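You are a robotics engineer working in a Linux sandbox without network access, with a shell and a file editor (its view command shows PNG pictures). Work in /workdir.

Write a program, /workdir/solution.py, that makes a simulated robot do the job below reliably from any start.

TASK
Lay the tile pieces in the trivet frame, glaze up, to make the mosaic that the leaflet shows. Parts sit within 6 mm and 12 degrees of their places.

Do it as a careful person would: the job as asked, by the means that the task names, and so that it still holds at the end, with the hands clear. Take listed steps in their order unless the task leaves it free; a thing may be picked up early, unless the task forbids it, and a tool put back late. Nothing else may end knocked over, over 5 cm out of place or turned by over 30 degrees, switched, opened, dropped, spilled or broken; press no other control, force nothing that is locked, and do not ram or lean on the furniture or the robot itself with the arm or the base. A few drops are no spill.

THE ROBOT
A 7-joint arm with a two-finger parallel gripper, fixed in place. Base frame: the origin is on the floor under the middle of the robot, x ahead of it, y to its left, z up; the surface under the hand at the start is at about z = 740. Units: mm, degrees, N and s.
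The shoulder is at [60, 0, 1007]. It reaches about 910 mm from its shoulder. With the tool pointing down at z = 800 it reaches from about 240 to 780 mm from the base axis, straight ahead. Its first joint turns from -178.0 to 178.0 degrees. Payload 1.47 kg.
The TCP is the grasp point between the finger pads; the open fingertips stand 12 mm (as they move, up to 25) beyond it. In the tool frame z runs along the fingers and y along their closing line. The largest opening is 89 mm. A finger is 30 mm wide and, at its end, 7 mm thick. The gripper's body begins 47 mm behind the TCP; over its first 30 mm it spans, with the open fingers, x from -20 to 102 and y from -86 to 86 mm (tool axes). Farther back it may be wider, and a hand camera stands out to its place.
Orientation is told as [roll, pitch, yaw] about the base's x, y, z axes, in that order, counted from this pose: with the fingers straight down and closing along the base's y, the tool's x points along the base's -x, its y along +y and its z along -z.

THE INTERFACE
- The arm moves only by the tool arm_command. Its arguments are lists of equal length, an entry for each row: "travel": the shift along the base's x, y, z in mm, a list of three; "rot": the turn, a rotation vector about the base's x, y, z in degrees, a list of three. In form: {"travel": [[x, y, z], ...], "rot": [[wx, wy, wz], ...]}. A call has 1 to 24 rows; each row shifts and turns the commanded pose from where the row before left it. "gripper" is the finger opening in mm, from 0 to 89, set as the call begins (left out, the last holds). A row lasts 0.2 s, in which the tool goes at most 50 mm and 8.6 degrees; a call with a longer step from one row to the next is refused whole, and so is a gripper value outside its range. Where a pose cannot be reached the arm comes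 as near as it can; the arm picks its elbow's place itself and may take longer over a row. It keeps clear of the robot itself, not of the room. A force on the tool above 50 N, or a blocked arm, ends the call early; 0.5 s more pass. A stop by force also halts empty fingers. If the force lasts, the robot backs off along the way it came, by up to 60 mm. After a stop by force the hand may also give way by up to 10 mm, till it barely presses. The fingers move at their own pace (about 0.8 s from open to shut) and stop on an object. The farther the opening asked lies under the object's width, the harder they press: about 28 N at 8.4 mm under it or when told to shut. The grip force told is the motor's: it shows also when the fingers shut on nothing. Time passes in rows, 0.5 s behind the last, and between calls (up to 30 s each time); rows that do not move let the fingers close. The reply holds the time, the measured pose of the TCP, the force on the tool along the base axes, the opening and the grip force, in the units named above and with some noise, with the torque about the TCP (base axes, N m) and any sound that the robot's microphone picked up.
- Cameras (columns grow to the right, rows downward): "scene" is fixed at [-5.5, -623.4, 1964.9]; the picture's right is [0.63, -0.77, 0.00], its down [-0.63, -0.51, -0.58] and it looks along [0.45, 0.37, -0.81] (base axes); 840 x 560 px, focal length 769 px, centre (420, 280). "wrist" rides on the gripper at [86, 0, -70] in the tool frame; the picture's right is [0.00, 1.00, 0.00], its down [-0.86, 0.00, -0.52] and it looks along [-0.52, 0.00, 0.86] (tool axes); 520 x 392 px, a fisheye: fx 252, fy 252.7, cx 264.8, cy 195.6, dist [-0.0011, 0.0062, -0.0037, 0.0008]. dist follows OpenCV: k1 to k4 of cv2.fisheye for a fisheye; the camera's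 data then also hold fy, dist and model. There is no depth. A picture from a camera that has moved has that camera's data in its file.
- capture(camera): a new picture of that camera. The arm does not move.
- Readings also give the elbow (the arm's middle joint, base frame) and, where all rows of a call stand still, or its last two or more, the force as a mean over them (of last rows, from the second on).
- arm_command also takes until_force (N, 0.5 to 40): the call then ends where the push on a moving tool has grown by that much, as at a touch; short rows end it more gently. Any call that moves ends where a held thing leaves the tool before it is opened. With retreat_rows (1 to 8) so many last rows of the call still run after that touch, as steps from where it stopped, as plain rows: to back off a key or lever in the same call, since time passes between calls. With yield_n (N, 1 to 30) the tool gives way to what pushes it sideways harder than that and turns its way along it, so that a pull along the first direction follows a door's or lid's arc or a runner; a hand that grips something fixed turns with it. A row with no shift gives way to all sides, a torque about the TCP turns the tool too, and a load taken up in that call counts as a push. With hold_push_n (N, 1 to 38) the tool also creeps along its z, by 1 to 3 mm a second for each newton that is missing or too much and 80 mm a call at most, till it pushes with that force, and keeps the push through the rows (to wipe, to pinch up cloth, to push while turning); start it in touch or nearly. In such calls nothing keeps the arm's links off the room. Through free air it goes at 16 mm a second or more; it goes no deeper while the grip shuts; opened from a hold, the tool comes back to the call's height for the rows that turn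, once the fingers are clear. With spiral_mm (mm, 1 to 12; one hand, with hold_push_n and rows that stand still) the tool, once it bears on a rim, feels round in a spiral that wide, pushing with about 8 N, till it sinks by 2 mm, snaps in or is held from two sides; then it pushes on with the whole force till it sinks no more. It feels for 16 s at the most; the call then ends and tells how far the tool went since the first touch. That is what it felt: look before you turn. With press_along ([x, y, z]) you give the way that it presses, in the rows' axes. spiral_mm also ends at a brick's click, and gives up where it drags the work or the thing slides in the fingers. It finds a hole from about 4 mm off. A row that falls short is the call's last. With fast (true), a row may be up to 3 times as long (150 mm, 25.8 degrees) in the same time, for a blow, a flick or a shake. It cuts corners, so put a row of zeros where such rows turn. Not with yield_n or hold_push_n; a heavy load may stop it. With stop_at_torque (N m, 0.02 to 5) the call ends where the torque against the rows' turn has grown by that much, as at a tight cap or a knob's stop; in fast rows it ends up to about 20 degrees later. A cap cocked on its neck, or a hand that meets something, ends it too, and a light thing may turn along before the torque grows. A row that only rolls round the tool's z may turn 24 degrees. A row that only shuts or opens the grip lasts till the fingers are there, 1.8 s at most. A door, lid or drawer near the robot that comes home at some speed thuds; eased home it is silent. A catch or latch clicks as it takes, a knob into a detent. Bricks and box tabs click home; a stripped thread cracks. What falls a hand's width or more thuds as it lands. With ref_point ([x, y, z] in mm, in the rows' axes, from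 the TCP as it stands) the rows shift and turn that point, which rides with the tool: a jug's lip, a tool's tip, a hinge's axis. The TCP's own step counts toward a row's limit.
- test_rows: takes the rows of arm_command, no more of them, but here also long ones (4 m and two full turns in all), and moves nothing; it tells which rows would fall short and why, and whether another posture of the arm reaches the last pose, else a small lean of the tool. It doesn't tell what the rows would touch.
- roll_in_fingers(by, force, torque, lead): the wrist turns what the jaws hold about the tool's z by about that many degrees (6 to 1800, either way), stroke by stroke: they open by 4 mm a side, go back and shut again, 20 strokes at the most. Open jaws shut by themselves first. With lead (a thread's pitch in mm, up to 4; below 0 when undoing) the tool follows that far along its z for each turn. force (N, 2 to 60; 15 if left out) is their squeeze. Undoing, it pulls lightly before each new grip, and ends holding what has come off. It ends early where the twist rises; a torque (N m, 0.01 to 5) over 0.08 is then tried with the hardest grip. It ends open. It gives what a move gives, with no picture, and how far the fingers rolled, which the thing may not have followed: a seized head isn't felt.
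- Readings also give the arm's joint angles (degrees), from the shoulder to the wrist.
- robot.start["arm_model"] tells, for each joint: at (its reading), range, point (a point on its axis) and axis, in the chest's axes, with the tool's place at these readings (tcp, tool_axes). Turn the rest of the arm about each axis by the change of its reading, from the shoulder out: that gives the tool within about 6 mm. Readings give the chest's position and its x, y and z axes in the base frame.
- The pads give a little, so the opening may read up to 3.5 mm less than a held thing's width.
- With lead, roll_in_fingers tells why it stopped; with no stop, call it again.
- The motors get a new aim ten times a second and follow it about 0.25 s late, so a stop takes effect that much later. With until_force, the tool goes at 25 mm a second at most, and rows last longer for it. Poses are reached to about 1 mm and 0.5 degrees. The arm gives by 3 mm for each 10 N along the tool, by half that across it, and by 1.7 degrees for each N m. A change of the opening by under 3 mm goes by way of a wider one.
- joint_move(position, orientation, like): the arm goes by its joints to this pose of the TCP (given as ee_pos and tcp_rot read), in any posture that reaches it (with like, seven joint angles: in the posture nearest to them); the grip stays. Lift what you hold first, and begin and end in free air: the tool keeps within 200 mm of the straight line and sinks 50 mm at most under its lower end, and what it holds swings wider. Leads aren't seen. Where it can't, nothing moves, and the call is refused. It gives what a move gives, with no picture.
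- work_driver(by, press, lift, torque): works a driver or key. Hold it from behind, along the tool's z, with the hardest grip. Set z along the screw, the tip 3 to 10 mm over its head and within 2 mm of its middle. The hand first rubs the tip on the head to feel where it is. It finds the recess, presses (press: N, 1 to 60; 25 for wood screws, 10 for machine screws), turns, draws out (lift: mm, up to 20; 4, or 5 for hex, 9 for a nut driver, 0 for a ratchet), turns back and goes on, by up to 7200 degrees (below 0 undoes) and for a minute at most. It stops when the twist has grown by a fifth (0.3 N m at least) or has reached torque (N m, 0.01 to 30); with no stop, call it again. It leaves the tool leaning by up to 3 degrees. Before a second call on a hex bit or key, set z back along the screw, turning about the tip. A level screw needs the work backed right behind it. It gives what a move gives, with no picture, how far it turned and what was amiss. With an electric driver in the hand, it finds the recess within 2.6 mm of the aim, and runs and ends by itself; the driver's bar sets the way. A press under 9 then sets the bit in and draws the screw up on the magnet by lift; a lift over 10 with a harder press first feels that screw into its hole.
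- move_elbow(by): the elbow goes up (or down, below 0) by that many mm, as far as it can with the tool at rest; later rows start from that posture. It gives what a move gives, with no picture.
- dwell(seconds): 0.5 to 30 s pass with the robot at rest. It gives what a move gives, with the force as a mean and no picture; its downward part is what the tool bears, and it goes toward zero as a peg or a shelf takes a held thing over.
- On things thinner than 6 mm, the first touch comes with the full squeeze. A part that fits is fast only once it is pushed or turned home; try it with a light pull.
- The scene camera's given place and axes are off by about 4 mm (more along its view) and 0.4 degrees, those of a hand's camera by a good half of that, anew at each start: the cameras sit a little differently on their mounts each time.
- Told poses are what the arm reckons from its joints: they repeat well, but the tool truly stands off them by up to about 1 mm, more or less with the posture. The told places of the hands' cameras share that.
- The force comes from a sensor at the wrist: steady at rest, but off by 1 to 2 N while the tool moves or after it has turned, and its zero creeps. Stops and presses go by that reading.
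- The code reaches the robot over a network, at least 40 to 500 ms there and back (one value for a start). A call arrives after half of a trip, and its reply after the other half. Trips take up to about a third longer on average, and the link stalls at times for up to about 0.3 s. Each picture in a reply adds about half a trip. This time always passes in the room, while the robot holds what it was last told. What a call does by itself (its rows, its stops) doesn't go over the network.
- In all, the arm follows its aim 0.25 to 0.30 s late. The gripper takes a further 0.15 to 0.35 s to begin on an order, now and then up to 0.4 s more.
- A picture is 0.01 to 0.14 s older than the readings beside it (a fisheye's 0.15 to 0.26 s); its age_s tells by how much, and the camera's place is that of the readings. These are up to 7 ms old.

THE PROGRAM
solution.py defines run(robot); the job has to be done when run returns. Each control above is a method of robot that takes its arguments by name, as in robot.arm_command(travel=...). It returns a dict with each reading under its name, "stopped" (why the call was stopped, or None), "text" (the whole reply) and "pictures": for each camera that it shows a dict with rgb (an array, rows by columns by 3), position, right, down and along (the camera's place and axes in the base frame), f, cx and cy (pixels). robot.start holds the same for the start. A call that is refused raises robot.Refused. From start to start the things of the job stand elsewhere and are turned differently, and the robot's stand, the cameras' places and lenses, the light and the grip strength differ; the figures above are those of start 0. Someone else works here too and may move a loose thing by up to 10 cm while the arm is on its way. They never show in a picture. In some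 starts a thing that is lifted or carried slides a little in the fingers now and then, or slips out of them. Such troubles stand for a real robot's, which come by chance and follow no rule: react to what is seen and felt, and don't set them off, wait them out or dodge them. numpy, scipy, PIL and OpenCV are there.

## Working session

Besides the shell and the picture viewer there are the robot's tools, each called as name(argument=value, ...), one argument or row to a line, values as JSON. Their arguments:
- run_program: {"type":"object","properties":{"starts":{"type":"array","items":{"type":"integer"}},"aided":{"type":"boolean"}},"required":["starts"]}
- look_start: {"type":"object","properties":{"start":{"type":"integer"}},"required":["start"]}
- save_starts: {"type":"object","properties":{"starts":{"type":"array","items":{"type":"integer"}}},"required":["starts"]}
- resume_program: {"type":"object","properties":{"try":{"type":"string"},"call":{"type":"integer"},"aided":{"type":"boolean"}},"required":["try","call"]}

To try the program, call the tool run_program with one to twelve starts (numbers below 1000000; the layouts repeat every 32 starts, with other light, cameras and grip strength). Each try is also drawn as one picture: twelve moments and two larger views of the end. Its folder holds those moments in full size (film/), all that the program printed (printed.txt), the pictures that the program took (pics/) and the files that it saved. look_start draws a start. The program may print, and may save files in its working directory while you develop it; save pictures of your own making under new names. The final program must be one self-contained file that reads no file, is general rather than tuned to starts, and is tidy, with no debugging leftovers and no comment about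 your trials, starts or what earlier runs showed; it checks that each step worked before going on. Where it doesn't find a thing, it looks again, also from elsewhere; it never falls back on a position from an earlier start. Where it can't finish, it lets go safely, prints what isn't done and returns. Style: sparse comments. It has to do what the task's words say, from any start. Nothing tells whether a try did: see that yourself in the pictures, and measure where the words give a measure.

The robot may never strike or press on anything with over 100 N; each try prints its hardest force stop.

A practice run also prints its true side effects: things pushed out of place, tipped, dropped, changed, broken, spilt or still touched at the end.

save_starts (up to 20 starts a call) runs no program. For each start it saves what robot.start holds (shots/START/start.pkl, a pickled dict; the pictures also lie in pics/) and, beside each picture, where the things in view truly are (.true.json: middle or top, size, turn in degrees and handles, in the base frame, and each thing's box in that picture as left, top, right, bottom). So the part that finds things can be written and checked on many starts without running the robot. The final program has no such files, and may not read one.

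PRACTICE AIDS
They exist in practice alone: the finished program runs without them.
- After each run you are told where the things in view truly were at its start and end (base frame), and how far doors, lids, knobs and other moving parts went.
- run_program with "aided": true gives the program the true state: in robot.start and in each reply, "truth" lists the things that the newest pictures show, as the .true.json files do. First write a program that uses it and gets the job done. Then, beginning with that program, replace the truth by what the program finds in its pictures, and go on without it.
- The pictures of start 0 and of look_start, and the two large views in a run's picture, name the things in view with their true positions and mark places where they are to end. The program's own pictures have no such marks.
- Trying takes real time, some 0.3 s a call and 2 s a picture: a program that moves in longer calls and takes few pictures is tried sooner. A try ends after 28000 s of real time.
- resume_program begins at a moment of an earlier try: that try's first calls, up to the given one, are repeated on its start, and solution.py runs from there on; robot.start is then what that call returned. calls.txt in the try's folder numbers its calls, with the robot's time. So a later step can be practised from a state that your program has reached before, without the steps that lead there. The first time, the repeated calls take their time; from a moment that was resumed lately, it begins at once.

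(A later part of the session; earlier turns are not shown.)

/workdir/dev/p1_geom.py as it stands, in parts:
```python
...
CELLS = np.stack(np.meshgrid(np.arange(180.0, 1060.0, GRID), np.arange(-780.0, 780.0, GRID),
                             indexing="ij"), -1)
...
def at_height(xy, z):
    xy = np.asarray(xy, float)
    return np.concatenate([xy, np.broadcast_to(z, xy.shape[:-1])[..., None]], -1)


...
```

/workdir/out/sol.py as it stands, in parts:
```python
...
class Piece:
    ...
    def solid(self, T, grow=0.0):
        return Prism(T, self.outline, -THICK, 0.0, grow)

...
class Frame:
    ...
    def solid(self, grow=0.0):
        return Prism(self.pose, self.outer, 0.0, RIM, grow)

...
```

```bash
cd /workdir; cat dev/p4_fit.py dev/p5_find.py
```

```text
# ---------------------------------------------------------------- fitting edges

class Edges:
    """Short stretches of a body's level edges, in its own axes."""

    def __init__(self, outline, z, length, skip, inward=False):
        mid, half, out = [], [], []
        for a, b, normal in zip(outline, np.roll(outline, -1, 0), normals_of(outline)):
            along = unit(b - a)
            a, b = a + skip * along, b - skip * along
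            count = max(1, round(np.linalg.norm(b - a) / length))
            for k in range(count):
                mid.append(a + (b - a) * (k + 0.5) / count)
                half.append((b - a) / count / 2)
                out.append(-normal if inward else normal)
        self.mid, self.half, self.out = at_height(mid, z), at_height(half, 0), at_height(out, 0)

    def facing(self, view, T):
        """Degrees by which the camera looks onto the wall under each stretch."""
        sight = unit(apply(inv(T), view.camera[:3, 3]) - self.mid)
        return np.degrees(np.arcsin((sight * self.out).sum(1)))


class Marks:
    """Where a picture shows the stretches: the first clear step in colour, going outward."""

    def __init__(self, view, T, edges, reach, solids, use=True, shade=1.0, brighter=False):
        mid = apply(T, edges.mid)
        half, out = edges.half @ T[:3, :3].T, edges.out @ T[:3, :3].T
        use = use & view.sees(mid + out - half, solids) & view.sees(mid + out + half, solids)
        mid, half, out = mid[use], half[use], out[use]
        self.view, self.points, self.tried = view, edges.mid[use], int(use.sum())
        self.pixels = self.normals = np.zeros((0, 2))
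        if not self.tried:
            return
        centre = view.project(mid)
        along = view.project(mid + half) - view.project(mid - half)
        normals = unit(along)[:, ::-1] * [1, -1]
        normals *= np.sign(((view.project(mid + out) - centre) * normals).sum(1))[:, None]
        offsets = np.arange(-reach - 1.5, reach + 1.6, 0.5)
        grid = (centre[:, None, None] + normals[:, None, None] * offsets[:, None]
                + along[:, None, None] * np.linspace(-0.42, 0.42, 7)[:, None, None])
        profile = view.sample(grid).mean(1)
        grey = profile.mean(-1, keepdims=True)
        profile = profile - (1.0 - shade) * grey
        step = profile[:, 2:] - profile[:, :-2]
        size = np.linalg.norm(step, axis=-1)
        if brighter:
            size *= step.sum(-1) > 0
        peaks = (size[:, 2:-2] >= size[:, 1:-3]) & (size[:, 2:-2] > size[:, 3:-1])
        peaks &= size[:, 2:-2] > np.maximum(0.45 * size.max(1, keepdims=True), 4.0)
        rows = np.flatnonzero(peaks.any(1))
        first = peaks[rows].argmax(1) + 2
        window = first[:, None] + np.arange(-2, 3)
        weight = (step[rows[:, None], window] * unit(step[rows, first])[:, None]).sum(-1)
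        weight = np.maximum(weight - 0.4 * weight[:, 2:3], 0.0)
        shift = (weight * offsets[window + 1]).sum(1) / weight.sum(1)
        self.points, self.normals = self.points[rows], normals[rows]
        self.pixels = centre[rows] + self.normals * shift[:, None]

    def errors(self, T, camera=None):
        seen = self.view.project(apply(T, self.points), camera)
        return ((seen - self.pixels) * self.normals).sum(1)


def solve(errors, sigma, scale, start=None):
    """Robust least squares about a prior of zero; a sigma of 0 holds that unknown still."""
    sigma = np.asarray(sigma, float)
    free = np.flatnonzero(sigma)
    x = np.zeros(len(sigma)) if start is None else np.array(start, float)
    base = errors(x)
    slopes = np.stack([(errors(x + 0.01 * np.eye(len(x))[k]) - base) / 0.01 for k in free], 1)
    prior = np.diag(sigma[free] ** -2.0)
    step = np.zeros(len(free))
    for width in (4 * scale, 2 * scale, scale, scale, scale):
        weight = 1.0 / (1.0 + ((base + slopes @ step) / width) ** 2) ** 2
        normal = slopes.T @ (slopes * weight[:, None]) + prior
        step = -np.linalg.solve(normal, slopes.T @ (weight * base) + prior @ x[free])
    x[free] += step
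    spread = np.zeros(len(x))
    spread[free] = np.sqrt(np.diag(np.linalg.inv(normal)))
    return x, spread


class Fit:
    """The pose near a guess at which a body's edges best lie on those in the pictures."""

    def __init__(self, marks_at, guess, sigma, reaches):
        x = np.zeros(6)
        for reach in reaches:
            marks = marks_at(guess @ step_pose(x), reach)

            def errors(d):
                return np.concatenate([m.errors(guess @ step_pose(d)) for m in marks])

            x, self.spread = solve(errors, sigma, max(0.8, reach / 4), x)
        self.pose, self.marks = guess @ step_pose(x), marks
        miss = np.abs(errors(x))
        self.tried = sum(m.tried for m in marks)
        self.hits = int((miss < 1.0).sum())
        self.score = self.hits / max(self.tried, 1)
        self.cost = float((np.minimum(miss, 1.2) ** 2).sum() + 1.44 * (self.tried - len(miss)))


FLAT = (30, 30, 0, 0, 0, 30)
FREE = (30, 30, 10, 15, 15, 30)


class Piece:
    """A tile piece; its own origin is the middle of its glazed face."""

    def __init__(self, size, colour, corners):
        corners = np.array(corners, float)
        m = cv2.moments(corners.astype(np.float32))
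        middle = np.array([m["m10"], m["m01"]]) / m["m00"]
        self.name, self.colour, self.area = f"{size} {colour} piece", colour, m["m00"]
        self.outline = corners - middle
        self.place = flat_pose(*middle, FLOOR + THICK, 0.0)
        self.edges = Edges(self.outline, 0.0, 5.0, 1.5)
        self.pose = None
        self.seat = None

    def solid(self, T, grow=0.0):
        return Prism(T, self.outline, -THICK, 0.0, grow)

    def marks(self, view, T, reach, solids=()):
        shade = 1.0 if self.colour == "white" else 0.2
        return Marks(view, T, self.edges, reach, solids, shade=shade)

    def fit(self, views, guess, sigma=FLAT, reaches=(6, 3, 2), solids=()):
        return Fit(lambda T, reach: [self.marks(v, T, reach, solids) for v in views],
                   guess, sigma, reaches)

    def shows(self, view, T, solids=()):
        """The shares of the face that are in sight, and of those that have its colour."""
        ring = along_outline(self.outline, 8.0)
        points = apply(T, at_height(np.vstack([0.8 * ring, 0.45 * ring]), 0.0))
        seen = view.sees(points, solids)
        if seen.sum() < 4:
            return 0.0, 0.0
        match = has_colour(view.sample(view.project(points[seen])) / view.white, self.colour, 0.12)
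        return float(seen.mean()), float(match.mean())


# ---------------------------------------------------------------- finding things

def hue_saturation(colours):
    hsv = cv2.cvtColor(colours.reshape(1, -1, 3).astype(np.float32), cv2.COLOR_RGB2HSV)
    return np.moveaxis(hsv.reshape(colours.shape), -1, 0)


def has_colour(colours, name, level):
    """Colours are relative to the table's; a higher level asks for a purer one."""
    hue, saturation, value = hue_saturation(colours)
    if name == "white":
        return (saturation < 0.2) & (value > 1.08 + level)
    width = 30 if HUES[name] > 90 else 10
    purity = level * (1.0 if HUES[name] > 90 else 1.9)
    return (np.abs(wrap(hue - HUES[name])) < width) & (saturation > purity) & (value > 0.45)


def table_colour(view):
    pixels = view.rgb[10:230:4, 70:450:4].reshape(-1, 3)
    _, saturation, value = hue_saturation(pixels)
    grey = pixels[(saturation < 0.25) & (value > 70)]
    if len(grey) < 100:
        return np.full(3, 130.0, np.float32)
    return np.median(grey[grey.sum(1) <= np.percentile(grey.sum(1), 70)], axis=0)


def match_outline(piece, ring):
    """The piece's likeliest positions and turns on a blob's rim, with the mean misfit of each."""
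    m = cv2.moments(ring.astype(np.float32))
    middle = np.array([m["m10"], m["m01"]]) / m["m00"]
    sides = normals_of(piece.outline)
    limits = (sides * piece.outline).sum(1)
    yaws = np.arange(0.0, 360.0, 4.0)
    turned = direction(bearing(sides)[None] + yaws[:, None])
    misfit = np.abs((turned @ (ring - middle).T - limits[:, None]).max(1)).mean(1)
    dips = np.flatnonzero((misfit <= np.roll(misfit, 1)) & (misfit < np.roll(misfit, -1)))
    return [(misfit[k], middle, yaws[k]) for k in dips[np.argsort(misfit[dips])][:2]]


def blobs(view, colour, z):
    """Rims of the patches of one colour, on the plane at height z."""
    colours = cv2.GaussianBlur(view.rgb, (0, 0), 0.7) / view.white
    for level in (0.3, 0.18, 0.42) if colour != "white" else (0.3, 0.18, 0.45, 0.6):
        mask = has_colour(colours, colour, level).astype(np.uint8)
        mask = cv2.morphologyEx(mask, cv2.MORPH_OPEN, np.ones((3, 3), np.uint8))
        for contour in cv2.findContours(mask, cv2.RETR_EXTERNAL, cv2.CHAIN_APPROX_NONE)[0]:
            if len(contour) >= 30:
                ring = view.on_plane(contour[::len(contour) // 60 + 1, 0].astype(float), z)[:, :2]
                yield ring, abs(cv2.contourArea(ring.astype(np.float32)))


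def sightings(view, piece, z, solids=(), sigma=FLAT, slack=2.2):
    """Fits of the piece to whatever has its colour and shape in the picture, best first."""
    eye = view.camera[:3, 3]
    tried, found = [], []
    for ring, area in blobs(view, piece.colour, z):
        if not 0.65 < area / piece.area < 1.35:
            continue
        if np.linalg.norm(ring.mean(0) - eye[:2]) > 1.8 * (eye[2] - z):
            continue
        for misfit, middle, yaw in match_outline(piece, ring):
            guess = flat_pose(*middle, z, yaw)
            if misfit > slack or any(np.all(np.less(apart(guess, T), (1.5, 6))) for T in tried):
                continue
            tried.append(guess)
            reach = 3 if eye[2] - z > 220 else 6
            fit = piece.fit([view], guess, sigma, (reach, 3, 2), solids)
            fit.range = float(np.linalg.norm(fit.pose[:3, 3] - eye))
            if fit.score > 0.7 and fit.tried > 0.55 * len(piece.edges.mid):
                if piece.shows(view, fit.pose, solids)[1] > 0.6:
                    found.append(fit)
    return sorted(found, key=lambda f: f.cost / f.tried)


class Frame:
    """The trivet frame; its own origin is on the table under its middle."""

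    def __init__(self):
        self.outer = rectangle(-FRAME_OUT[0], FRAME_OUT[0], -FRAME_OUT[1], FRAME_OUT[1])
        self.inner = rectangle(-FRAME_IN[0], FRAME_IN[0], -FRAME_IN[1], FRAME_IN[1])
        self.lip = Edges(self.inner, RIM, 10.0, 6.0, inward=True)
        self.foot = Edges(self.inner, FLOOR, 10.0, 6.0, inward=True)
        self.brim = Edges(self.outer, RIM, 10.0, 4.0)
        self.pose = None

    def solid(self, grow=0.0):
        return Prism(self.pose, self.outer, 0.0, RIM, grow)

    def walls(self):
        (a, b), (c, d) = FRAME_OUT, FRAME_IN
        bars = ((-a, a, d, b), (-a, a, -b, -d), (c, a, -b, b), (-a, -c, -b, b))
        return [Prism(self.pose, rectangle(*bar), 0.0, RIM) for bar in bars]

    def marks(self, view, T, reach, solids=()):
        eye = view.camera[:3, 3]
        marks = []
        for edges, sign in [(self.lip, -1), (self.foot, 1)] + [(self.brim, -1)] * (reach <= 4):
            use = sign * edges.facing(view, T) > 0
            use &= np.linalg.norm(apply(T, edges.mid) - eye, axis=1) < 2.3 * (eye[2] - T[2, 3])
            use &= view.sees(apply(T, edges.mid + 4 * edges.out), solids)
            marks.append(Marks(view, T, edges, reach, solids, use, brighter=True))
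        return marks


def top_view(views, z, solids=()):
    """What each picture shows on a level grid, relative to the table's colour; NaN if unseen."""
    points = at_height(CELLS, z)
    layers = []
    for view in views:
        colours = view.sample(view.project(points)) / view.white
        offset = points - view.camera[:3, 3]
        seen = np.linalg.norm(offset[..., :2], axis=-1) < -1.7 * offset[..., 2]
        seen[seen] = view.sees(points[seen], solids)
        colours[~seen] = np.nan
        layers.append(colours)
    return np.array(layers)


def middle_layer(layers):
    """The median over the pictures that show a cell, the lower one of two."""
    count = np.isfinite(layers).sum(0, keepdims=True)
    return np.take_along_axis(np.sort(layers, axis=0), np.maximum(count - 1, 0) // 2, 0)[0]


def frame_guesses(views, table):
    """Poses at which a dark rim lies between lighter sides, best first."""
    value = middle_layer(top_view(views, table + RIM).max(-1))
    dark = np.nan_to_num(np.clip((0.85 - value) / 0.3, 0, 1), nan=0.2).astype(np.float32)
    cells = np.arange(-46, 47) * GRID
    offsets = np.stack(np.meshgrid(cells, cells, indexing="ij"), -1)
    found = []
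    for yaw in np.arange(-180.0, 0.0, 3.0):
        local = np.abs(offsets @ direction(np.array([yaw, yaw + 90])).T)
        gap = (local - (np.array(FRAME_OUT) + FRAME_IN) / 2).max(-1)
        rim, beside = np.abs(gap) < 4, (np.abs(gap) > 12) & (np.abs(gap) < 22)
        response = cv2.filter2D(dark, -1, (rim / rim.sum() - beside / beside.sum()).astype("f4"))
        i, j = np.unravel_index(response.argmax(), response.shape)
        found.append((response[i, j], flat_pose(*CELLS[i, j], table, yaw)))
    return [T for score, T in sorted(found, key=lambda f: -f[0])[:4] if score > 0.25]


def find_leaflet(views, frame, table):
    """The pose of the middle of the leaflet's foot, x pointing to its back; None if unseen."""
    paper = np.nan_to_num(middle_layer(top_view(views, table).min(-1))) > 1.25
    paper &= frame.solid().gap(at_height(CELLS, table)) > 3
    foot = paper & np.roll(paper, -1, 0) & ~np.roll(paper, 1, 0) & ~np.roll(paper, 3, 0)
    points = CELLS[foot & (CELLS[..., 0] > frame.pose[0, 3] - 60)] - [GRID / 2, 0]
    best = (0.55 * LEAFLET_WIDTH / GRID, None)
    for yaw in np.arange(-50.0, 50.0, 1.0):
        depth, side = (points @ direction(np.array([yaw, yaw + 90])).T).T
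        votes = np.abs(depth[:, None] - depth) < GRID
        if len(points) and votes.sum(1).max() > best[0]:
            line = votes[votes.sum(1).argmax()]
            spots = np.arange(side[line].min(), side[line].max(), GRID)
            count = (np.abs(side[line] - spots[:, None]) < LEAFLET_WIDTH / 2 + GRID).sum(1)
            if count.max() > best[0]:
                middle = flat_pose(depth[line].mean(), spots[count == count.max()].mean(), table, 0)
                best = (count.max(), flat_pose(0, 0, 0, yaw) @ middle)
    return best[1]


def calibrate(views, frame, mount):
    """Finds how the camera sits on the hand from pictures of the frame taken from all sides."""
    guess, x = frame.pose, np.zeros(12)
    sigma = (3, 3, 3, 0.4, 0.4, 0.4, 30, 30, 0, 0, 0, 30)
    for reach in (16, 10, 5, 3, 2, 2):
        marks = [m for v in views for m in frame.marks(v, frame.pose, reach)]

        def errors(d):
            T, seat = guess @ step_pose(d[6:]), step_pose(d[:6])
            return np.concatenate([m.errors(T, m.view.told @ seat) for m in marks])

        x, _ = solve(errors, sigma, max(0.6, reach / 4), x)
        mount[:], frame.pose = step_pose(x[:6]), guess @ step_pose(x[6:])
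    return (np.abs(errors(x)) < 1.0).sum() / max(sum(m.tried for m in marks), 1)
```

```bash
cd /workdir; cat dev/p6_plan.py dev/lib.py dev/t4.py dev/t_survey.py
```

```text
# ---------------------------------------------------------------- reach and clearance

def wrist_of(stances):
    fingers = tool_axes(stances[:, 3], stances[:, 4])[..., 2]
    top = stances[:, :3] - WRIST_BACK * fingers
    out = top - SHOULDER
    return top, top - WRIST_SIDE * unit(out - (out * fingers).sum(1, keepdims=True) * fingers)


def in_reach(stances, slack=0.0):
    span = np.linalg.norm(wrist_of(stances)[1] - SHOULDER, axis=1)
    roll = azimuth(stances) - stances[:, 3]
    return (span < STRETCH + slack) & (span > FOLD) & (np.abs(roll) < ROLL_LIMIT + 2 * slack)


def unwound(stances):
    """The same stances, with the headings that the wrist's range calls for."""
    stances = np.array(stances, float)
    stances[..., 3] = azimuth(stances) - wrap(azimuth(stances) - stances[..., 3])
    return stances


def on_tool(stances, points):
    axes = tool_axes(stances[:, 3], stances[:, 4])
    return stances[:, None, :3] + points @ np.swapaxes(axes, 1, 2)


def finger_points(openings, pattern):
    """Rows of x, distance outside the pad and height over the tip, as points on both fingers."""
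    w = np.asarray(openings, float)[:, None]
    x, outside, back = np.array(pattern, float).T[:3]
    return np.concatenate([np.stack(np.broadcast_arrays(x, side * (w / 2 + outside),
                                                        tip_depth(w) - back), -1)
                           for side in (-1, 1)], 1)


TIPS = [(x, y, back) for x in np.linspace(-PAD, PAD, 7)
        for y, back in ((0, 0), (7, 0), (0, 12), (10, 12))]
FINGER_BALLS = np.array([(8, 4, 8, 8), (-8, 4, 8, 8), (7, 8, 26, 11), (-7, 8, 26, 11),
                         (0, 17, 45, 17), (0, 25, 61, 17)], float)
BODY_BALLS = np.array([(0, 45, -88, 25), (0, -45, -88, 25), (0, 20, -78, 34), (0, -20, -78, 34),
                       (0, 16, -118, 42), (0, -16, -118, 42), (-48, 0, -130, 25), (0, 0, -165, 48),
                       (0, 0, -205, 48), (92, 0, -80, 33), (62, 0, -118, 18)], float)


class Room:
    """What the hand keeps clear of: the leaflet and the other things on the table."""

    def __init__(self, table):
        self.table = table
        self.leaflet = None
        self.others = np.zeros(CELLS.shape[:2], bool)
        self.bare = np.ones(CELLS.shape[:2], bool)
        self.tall = 190.0
        self.levels = []

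    def chart(self, views, frame, known):
        foot = find_leaflet(views, frame, self.table)
        if foot is not None:
            up = LEAFLET_HEIGHT * direction(90.0 - LEAFLET_LEAN)
            section = np.array([(0, 0), (up[0] + 60, 0), (up[0] + 60, up[1]), up])
            upright = foot @ step_pose(np.array([0, 0, 0, 90.0, 0, 0]))
            self.leaflet = Prism(upright, section, -LEAFLET_WIDTH / 2, LEAFLET_WIDTH / 2)
            known = known + [Prism(upright, section, -LEAFLET_WIDTH / 2, LEAFLET_WIDTH / 2, 8.0)]
        layers = top_view(views, self.table, known)
        value = layers.max(-1)
        saturation = 1.0 - layers.min(-1) / np.maximum(value, 0.05)
        edge = np.nan_to_num(np.hypot(*np.gradient(value, axis=(1, 2)))) / value
        odd = np.maximum.reduce([saturation / 0.2, 0.55 / np.maximum(value, 0.05), edge / 0.1])
        odd = middle_layer(odd)
        self.bare = np.nan_to_num(odd, nan=2.0) < 1.0
        self.others = np.nan_to_num(odd) > 1.0
        if foot is None:
            self.others |= (np.nan_to_num(middle_layer(value)) > 1.3) & (
                CELLS[..., 0] > frame.pose[0, 3])
        self.forget(known)

    def forget(self, solids):
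        """Takes known things out of the map; what is left counts as tall unless it is small."""
        for solid in solids:
            self.others &= solid.gap(at_height(CELLS, self.table)) > 6.0
        mask = cv2.morphologyEx(self.others.astype(np.uint8), cv2.MORPH_CLOSE, np.ones((3, 3), "u1"))
        _, labels, stats, _ = cv2.connectedComponentsWithStats(mask)
        extent = stats[:, 2:4].max(1) * GRID * (stats[:, 4] > 10)
        extent[0] = 0
        self.levels = [cv2.distanceTransform((extent[labels] <= size).astype(np.uint8),
                                             cv2.DIST_L2, 5) * GRID for size in (0, 75)]

    def clearance(self, stances, openings, load=np.zeros((0, 3))):
        """The least distance of the hand, its load and the wrist from them, for each stance."""
        count = len(stances)
        fixed = np.vstack([BODY_BALLS[:, :3], load])
        local = np.concatenate([finger_points(np.broadcast_to(openings, count), FINGER_BALLS),
                                np.broadcast_to(fixed, (count, *fixed.shape))], 1)
        top, wrist = wrist_of(stances)
        forearm = wrist + 90.0 * unit(SHOULDER + [0, 0, 100] - wrist)
        points = np.concatenate([on_tool(stances, local), np.stack([top, wrist, forearm], 1)], 1)
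        radii = np.r_[FINGER_BALLS[:, 3], FINGER_BALLS[:, 3], BODY_BALLS[:, 3],
                      np.zeros(len(load)), 52, 58, 55]
        height = points[..., 2] - self.table
        gap = np.where(radii > 12, height, 200.0)
        if self.leaflet is not None:
            gap = np.minimum(gap, self.leaflet.gap(points))
        cell = np.rint((points[..., :2] - CELLS[0, 0]) / GRID).astype(int)
        cell = np.clip(cell, 0, np.array(CELLS.shape[:2]) - 1)
        for distance, tall in zip(self.levels, (40.0, self.tall)):
            aside = np.minimum(distance[cell[..., 0], cell[..., 1]], 500.0)
            gap = np.minimum(gap, np.hypot(aside, np.maximum(height - tall, 0.0)))
        return (gap - radii).min(1)

    def route(self, start, goal, opening, height, load=np.zeros((0, 3))):
        """Stances that lead from start to goal, crossing the table no lower than height."""
        ends = self.clearance(np.array([start, goal]), opening, load).min()
        best = (-np.inf, None)
        for extra, radius in ((0, 900), (0, 620), (0, 520), (60, 520), (0, 430), (170, 480)):
            a, b = (raised(s, max(height + extra - s[2], 0.0)) for s in (start, goal))
            inner = []
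            for s in (a, b):
                out = s[:2] - SHOULDER[:2]
                pulled = SHOULDER[:2] + unit(out) * min(np.linalg.norm(out), radius)
                inner.append(np.r_[pulled, max(s[2], height + extra), s[3:]])
            way = [raised(start, max(height - start[2], 0.0)), *inner,
                   raised(goal, max(height - goal[2], 0.0)), goal]
            way = [s for s, last in zip(way, [start] + way) if np.abs(s - last).max() > 0.5]
            way = way or [goal]
            path = np.vstack([between(p, q, 15.0) for p, q in zip([start] + way, way)])
            worst = self.clearance(path, opening, load).min() - 100 * (~in_reach(path, 4.0)).any()
            if worst >= min(ends - 1.0, 15.0):
                return way
            best = max(best, (worst, way), key=lambda option: option[0])
        return best[1] if best[0] > min(ends - 1.0, 3.0) else None


def finger_room(stances, openings, solids):
    """The least distance of the fingertips from the solids, for each stance."""
    points = on_tool(stances, finger_points(np.broadcast_to(openings, len(stances)), TIPS))
    gap = np.full(len(stances), 50.0)
    for solid in solids:
        near = solid.gap(stances[:, :3]) < 110.0
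        if near.any():
            gap[near] = np.minimum(gap[near], solid.gap(points[near]).min(1))
    return gap


# ---------------------------------------------------------------- grips

def pad_span(tilt, depth):
    """Middle and half length of the part of a leaning pad that lies well on a piece's side."""
    cos, sin = direction(max(abs(tilt), 0.01))
    ahead = min((depth - 2.5) * cos / sin, 2 * PAD * cos)
    behind = (depth - 2.5) * sin / cos
    return np.sign(tilt) * (-PAD * cos + (ahead - behind) / 2), (ahead + behind) / 2


def pinch(outline, heading, half):
    """The best way for two pads of that half length to close on the outline, or None.

    Returns its flaw, the pads' middle along and across the heading, the width between them and
    the width that they pass. A corner that faces a side lying flat on the other pad is flawless.
    """
    turned = outline @ direction(np.array([heading, heading + 90.0])).T
    sides = normals_of(turned)
    xs, middles = np.arange(-48.0, 48.5), np.arange(-26.0, 27.0)
    across = np.where(np.abs(sides[:, 1]) < 1e-6, 1e-6, sides[:, 1])
    y = ((sides * turned).sum(1) - xs[:, None] * sides[:, 0]) / across
    faces = np.where(across > 0, y, 99).min(1), -np.where(across < 0, y, -99).max(1)
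    offset = np.where(faces[0] + faces[1] > 0, np.abs(xs - middles[:, None]), 99.0)
    reach, passing, first, last, wedge = [], [], [], [], 0.0
    for face in faces:
        height = np.where(offset <= half, face, -99.0)
        touch = height > height.max(1, keepdims=True) - 0.1
        reach.append(height.max(1))
        passing.append(np.where(offset <= half + 5, face, -99.0).max(1))
        first.append(np.where(touch, xs, 99).min(1))
        last.append(np.where(touch, xs, -99).max(1))
        slope = np.degrees(np.arctan(np.abs(np.gradient(face))))[height.argmax(1)]
        wedge = np.maximum(wedge, slope * (np.abs(first[-1] - middles) > half - 2))
    width, centre = reach[0] + reach[1], (reach[0] - reach[1]) / 2
    nest = np.maximum(np.minimum(first[0] - first[1], last[1] - last[0]),
                      np.minimum(first[1] - first[0], last[0] - last[1]))
    skew = np.maximum(np.maximum(first[0] - last[1], first[1] - last[0]), 0.0)
    skew = np.degrees(np.arctan2(skew, np.abs(width)))
    flaw = np.where(nest >= 2, np.maximum(7.0 - nest, 0.0), 9.0 + (skew + wedge) / 3)
    flaw += 0.12 * np.abs(middles) + 99 * ((np.maximum(skew, wedge) > 28) | (width < 20))
    k = flaw.argmin()
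    passed = 2 * max(passing[0][k] - centre[k], passing[1][k] + centre[k])
    return (flaw[k], middles[k], centre[k], width[k], passed) if flaw[k] < 99 else None


class Grips:
    """Ways to hold a piece, as stances in its own axes, for pairs of tilt and depth."""

    def __init__(self, piece, settings, any_way):
        headings = bearing(normals_of(piece.outline)) + 90.0
        headings = np.r_[headings, headings + 180.0, np.arange(0.0, 360.0, 10.0)[:36 * any_way]]
        rows = []
        for tilt, depth in settings:
            middle, half = pad_span(tilt, depth)
            cos, sin = direction(tilt)
            for heading in headings:
                found = pinch(piece.outline, heading, half)
                if found is None or found[4] > MAX_OPENING - 8:
                    continue
                flaw, along, across, width, passed = found
                tip = tip_depth(width - 2.0)
                xy = ((along - middle - tip * sin) * direction(heading)
                      + across * direction(heading + 90.0))
                z = tip * cos + PAD * abs(sin) - depth
                rows.append((*xy, z, heading, tilt, flaw, width, min(passed + 13, MAX_OPENING)))
        rows = np.array(rows)
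        self.local, (self.flaw, self.width, self.opening) = rows[:, :5], rows[:, 5:].T

    def at(self, T):
        """The stances for a piece lying at T; on a sloping one, by the lower finger."""
        world = self.local.copy()
        world[:, :3] = apply(T, at_height(self.local[:, :2], 0.0))
        world[:, 3] += yaw_of(T)
        sag = np.abs(direction(world[:, 3] + 90.0) @ T[:2, 2]) * self.width / 2
        world[:, 2] += self.local[:, 2] - sag
        return unwound(world)


FINE = [(t, min(4.5 + abs(t) / 7.0, 7.5)) for t in (0, 5, 10, 15, 20, 25, 30, -5, -10, -15, -20)]
ROUGH = [(0, 4.0), (12, 5.5)] + [(t, 8.0 + abs(t) / 50.0)
                                 for t in (0, 12, 20, 28, 34, 40, 45, 50, -12, -22)]
HOVER, CARRY = 50.0, 30.0


def stance_cost(room, stances, openings, solids, lift):
    """What speaks against each stance, to be entered from straight above; inf rules it out."""
    cost = np.full(len(stances), np.inf)
    ok = in_reach(stances) & in_reach(raised(stances, lift))
    if ok.any():
        s, w = stances[ok], np.broadcast_to(openings, len(stances))[ok]
        body = np.minimum(room.clearance(s, w), room.clearance(raised(s, lift), w))
        tips = finger_room(s, w, solids)
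        roll = np.abs(azimuth(s) - s[:, 3])
        cost[ok] = np.where((body > 5.0) & (tips > 0.5),
                            0.3 * np.maximum(20.0 - body, 0) + 1.5 * np.maximum(4.0 - tips, 0)
                            + 0.15 * np.maximum(roll - 135.0, 0) + 0.004 * roll, np.inf)
    return cost


import pickle,sys,glob,json,re
import numpy as np, cv2
def load(parts='p'):
    src=''.join(open(f).read() for f in sorted(glob.glob('/workdir/dev/p[0-9]_*.py')))
    g={'__name__':'sol'}; open('/workdir/out/sol.py','w').write(src); exec(compile(src,'/workdir/out/sol.py','exec'),g); return g
globals().update({k:v for k,v in load().items() if not k.startswith('__')})
class FakeRobot:
    def __init__(s,start): s.start=start
def survey_log(s,run='007'):
    st,log=pickle.load(open(f'/workdir/runs/{run}_start{s}/log.pkl','rb')); arm=Arm(FakeRobot(st))
    return st,arm,[(n,View(p,arm.mount,arm.camera_to_tool,r['grip_width'])) for n,p,r in log]
TRUTH_ORDER=['small red','small white','small yellow','small blue','small green','small orange','small teal','large orange','large green','large blue','large yellow','large red','large teal','large white']
def true_tiles(s,pieces,T=None):
    if T is None: T=json.load(open(f'/workdir/shots/{s}/pics/000_scene.true.json'))['things']
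    T=[t for t in T if 'tile' in t['name']]; o={}
    for n,t in zip(TRUTH_ORDER,T):
        p=[p for p in pieces if p.name.startswith(n)][0]; b=(p.outline.min(0)+p.outline.max(0))/2
        o[p.name]=flat_pose(*t['centre'][:2],t['centre'][2]+5,t['yaw'])@flat_pose(-b[0],-b[1],0,0)
    return o
def draw_marks(v,marks,T,k=3,im=None):
    if im is None: im=cv2.resize(v.rgb.astype(np.uint8),None,fx=k,fy=k,interpolation=cv2.INTER_CUBIC)
    for m in marks:
        if not len(m.points): continue
        for a,b in zip(v.project(apply(T,m.points)),m.pixels):
            cv2.circle(im,tuple(((a+.5)*k).astype(int)),1,(255,0,255),-1); cv2.circle(im,tuple(((b+.5)*k).astype(int)),1,(0,255,0),-1)
    return im
import sys,time; sys.path.insert(0,'dev'); from lib import *
pieces=[Piece(*m) for m in MOSAIC]
t0=time.time(); F={p.name:Grips(p,FINE,False) for p in pieces}; R={p.name:Grips(p,ROUGH,True) for p in pieces}; print(time.time()-t0)
ims=[]
for s in (6,8,13,7,11):
    st,arm,V=survey_log(s); tt=true_tiles(s,pieces); views=[v for n,v in V]
    fr=Frame(); fr.pose=frame_guesses(views[:6],740.)[0]; calibrate(views,fr,arm.mount)
    room=Room(740.); t0=time.time(); room.chart(views[:6],fr,[fr.solid(5)]+[p.solid(tt[p.name],4) for p in pieces]); t1=time.time()-t0
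    im=np.full(CELLS.shape[:2]+(3,),90,np.uint8); im[room.bare]=200; im[room.levels[0]==0]=(0,0,255); im[room.levels[1]==0]=(255,0,0); ims.append(im[::-1,::-1])
    o=[]
    for k,p in enumerate(pieces):
        g=F[p.name]; others=[q.solid(tt[q.name]) for q in pieces[k+1:]]+fr.walls()
        a=stance_cost(room,g.at(tt[p.name]),g.opening,others,HOVER); b=stance_cost(room,g.at(fr.pose@p.place),g.width+8,[],25)
        base=g.flaw+.2*np.abs(g.local[:,4]); c=a+b+base; i=c.argmin(); j=(b+base).argmin()
        if np.isfinite(c[i]): o.append('%d/%.0f'%(g.local[i,4],c[i]))
        else:
            r=R[p.name]; c=stance_cost(room,r.at(tt[p.name]),r.opening,others,HOVER)+r.flaw+.2*np.abs(r.local[:,4]); i=c.argmin()
            o.append('[R%d/%.0f n%d, place %d/%.0f]'%(r.local[i,4],c[i],np.isfinite(c).sum(),g.local[j,4],(b+base)[j]))
    print(s,round(t1,1),*o)
cv2.imwrite('out/a.png',np.vstack([np.hstack(ims[:3]),np.hstack(ims[2:])])[...,::-1])
import pickle
def run(robot):
    arm=Arm(robot); log=[]
    def snap(n):
        p=robot.capture(camera='wrist')['pictures']['wrist']; log.append((n,p,arm.state))
    j=arm.state['joint angles']; arm.raise_elbow(); print(j,arm.state['joint angles'],arm.state['stopped'],arm.state['time'])
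    s=np.sign(arm.stance[1])
    for x,y,t in ((470,330,8),(650,330,28),(680,0,28),(650,-330,28),(470,-330,8),(500,0,8)):
        r=arm.go(stance((x,y*s,960),0,t),rest=1); snap('survey')
        if r: print(r)
    T=robot.start['truth']; fr=[t for t in T if 'frame' in t['name']][0]; c=np.array(fr['centre'],float)
    for roll,z in ((0,870),(-110,830),(110,830)):
        p=c.copy(); p[2]=z; s=stance(p,roll,0); s[:2]-=direction(s[3])*30; s[:2]-=unit(s[:2]-SHOULDER[:2])*max(0,np.linalg.norm(s[:2]-SHOULDER[:2])-660)
        r=arm.go(s,rest=2); snap('frame')
        if r: print(r)
    pickle.dump((robot.start,log),open('log.pkl','wb'))
```

View /workdir/start0/pics/000_scene.png

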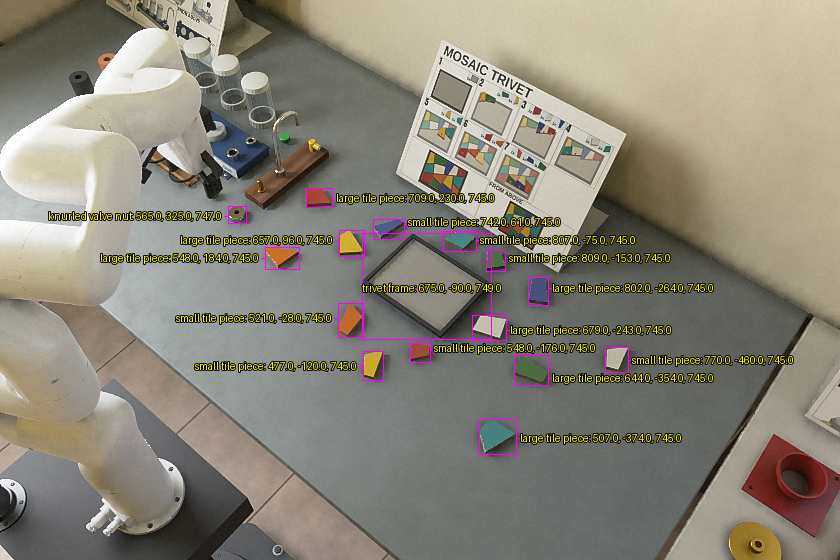

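View /workdir/out/a.png

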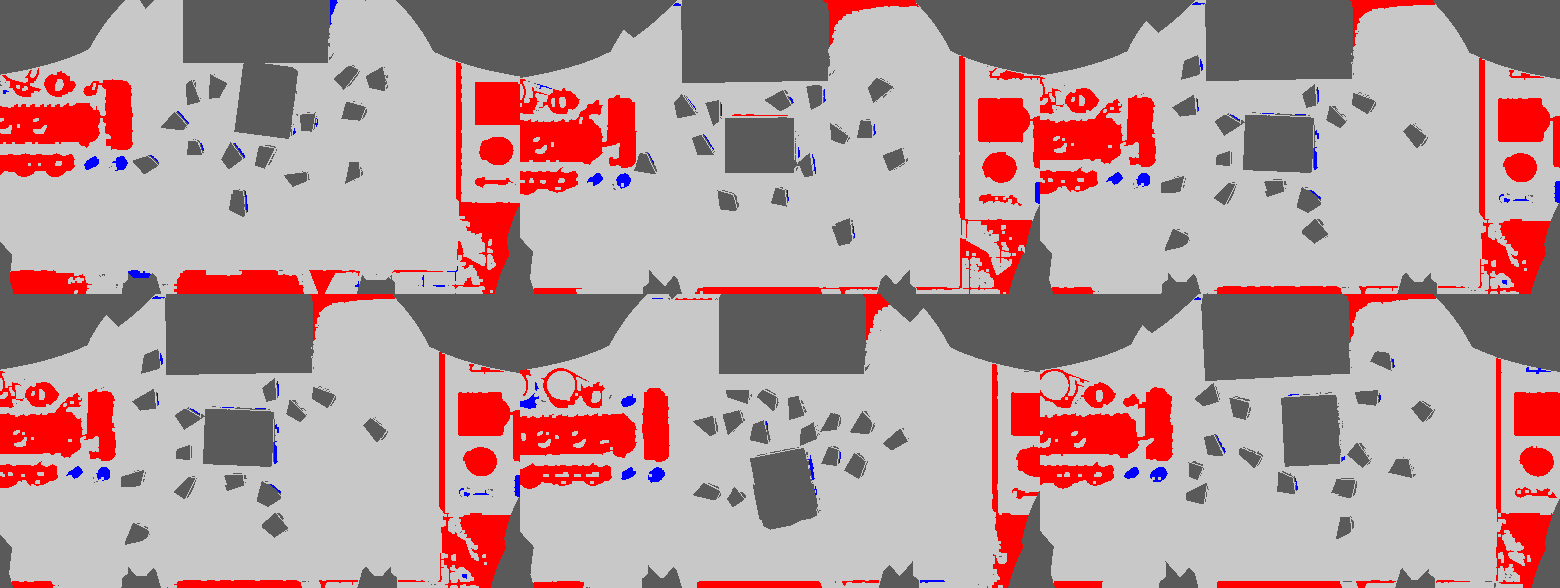

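```bash
cd /workdir; ls runs; ls runs/007_start8 runs/007_start8/pics; nproc; cat shots/0/pics/000_scene.true.json | head -c 1500
```

```text
002_start1
004_start0
005_start1
005_start7
005_start9
006_start0
007_start11
007_start13
007_start6
007_start7
007_start8
runs/007_start8:
calls.txt
film
film.png
log.pkl
pics
printed.txt
solution.py

runs/007_start8/pics:
000_scene.json
000_scene.png
000_wrist.json
000_wrist.png
004_wrist.json
004_wrist.png
006_wrist.json
006_wrist.png
008_wrist.json
008_wrist.png
011_wrist.json
011_wrist.png
013_wrist.json
013_wrist.png
015_wrist.json
015_wrist.png
018_wrist.json
018_wrist.png
020_wrist.json
020_wrist.png
024_wrist.json
024_wrist.png
2
{"time_s": 0.0, "things": [{"name": "trivet frame", "centre": [675.0, -90.0, 749.0], "size": [196.0, 156.0, 17.0], "yaw": -90.0, "tilt": 0, "foot_top_z": [740.0, 757.0], "box": [362, 233, 491, 339]}, {"name": "small tile piece", "centre": [548.0, -176.0, 745.0], "size": [35.0, 35.0, 10.0], "yaw": -61.0, "tilt": 0, "foot_top_z": [740.0, 750.0], "box": [410, 343, 430, 362]}, {"name": "small tile piece", "centre": [770.0, -460.0, 745.0], "size": [36.0, 53.0, 10.0], "yaw": 113.0, "tilt": 0, "foot_top_z": [740.0, 750.0], "box": [605, 347, 628, 372]}, {"name": "small tile piece", "centre": [477.0, -120.0, 745.0], "size": [30.0, 58.0, 10.0], "yaw": 113.0, "tilt": 0, "foot_top_z": [740.0, 750.0], "box": [363, 351, 383, 380]}, {"name": "small tile piece", "centre": [742.0, 61.0, 745.0], "size": [32.0, 60.0, 10.0], "yaw": 72.0, "tilt": 0, "foot_top_z": [740.0, 750.0], "box": [373, 219, 404, 239]}, {"name": "small tile piece", "centre": [809.0, -153.0, 745.0], "size": [45.0, 37.0, 10.0], "yaw": 50.0, "tilt": 0, "foot_top_z": [740.0, 750.0], "box": [486, 250, 505, 271]}, {"name": "small tile piece", "centre":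 [521.0, -28.0, 745.0], "size": [37.0, 60.0, 10.0], "yaw": -83.0, "tilt": 0, "foot_top_z": [740.0, 750.0], "box": [338, 303, 363, 337]}, {"name": "small tile piece", "centre": [807.0, -75.0, 745.0], "size": [42.0, 60.0, 10.0], "yaw": -107.0, "tilt": 0, "foot_top_z": [740.0, 750.0], "box": [443, 231, 476, 251]}, {"name": "large tile piece", "centre": [548.0, 184.0, 745.0], "size": [55
```

```bash
cd /workdir; python - <<'E'
import re
s=open('dev/p6_plan.py').read()
old=s[s.index('        for solid in solids:\n            self.others &= solid.gap'):s.index('        _, labels, stats')]
new='''        block = np.ones((3, 3), np.uint8)
        gap = np.min([solid.gap(at_height(CELLS, self.table)) for solid in solids], axis=0)
        self.others &= gap > 6.0
        self.others &= (gap > 20.0) | cv2.morphologyEx(
            self.others.astype(np.uint8), cv2.MORPH_OPEN, block).astype(bool)
        mask = cv2.morphologyEx(self.others.astype(np.uint8), cv2.MORPH_CLOSE, block)
'''
s=s.replace(old,new)
open('dev/p6_plan.py','w').write(s)
E
python dev/t4.py
```

```text
1.90531325340271
6 2.3 0/1 0/1 15/4 5/3 [R12/5 n105, place 0/0] 5/3 5/4 15/3 [R45/11 n25, place 15/3] 0/0 0/1 15/3 20/8 0/1
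8 2.3 0/0 0/4 0/0 0/1 0/1 0/2 0/1 5/2 25/7 0/1 [R-22/10 n5, place 0/0] 0/1 0/2 0/1
13 2.0 0/2 0/1 0/1 0/1 0/1 -5/3 [R50/16 n4, place 0/0] 15/4 0/1 0/0 0/1 0/7 0/3 0/0
7 2.2 0/1 0/1 0/1 0/1 5/2 0/2 0/1 0/0 0/0 0/0 0/1 0/0 0/1 0/1
11 2.1 0/0 [R40/11 n31, place 0/1] 0/1 0/1 0/0 0/2 0/1 10/8 0/0 0/1 0/0 0/1 5/1 10/3
```

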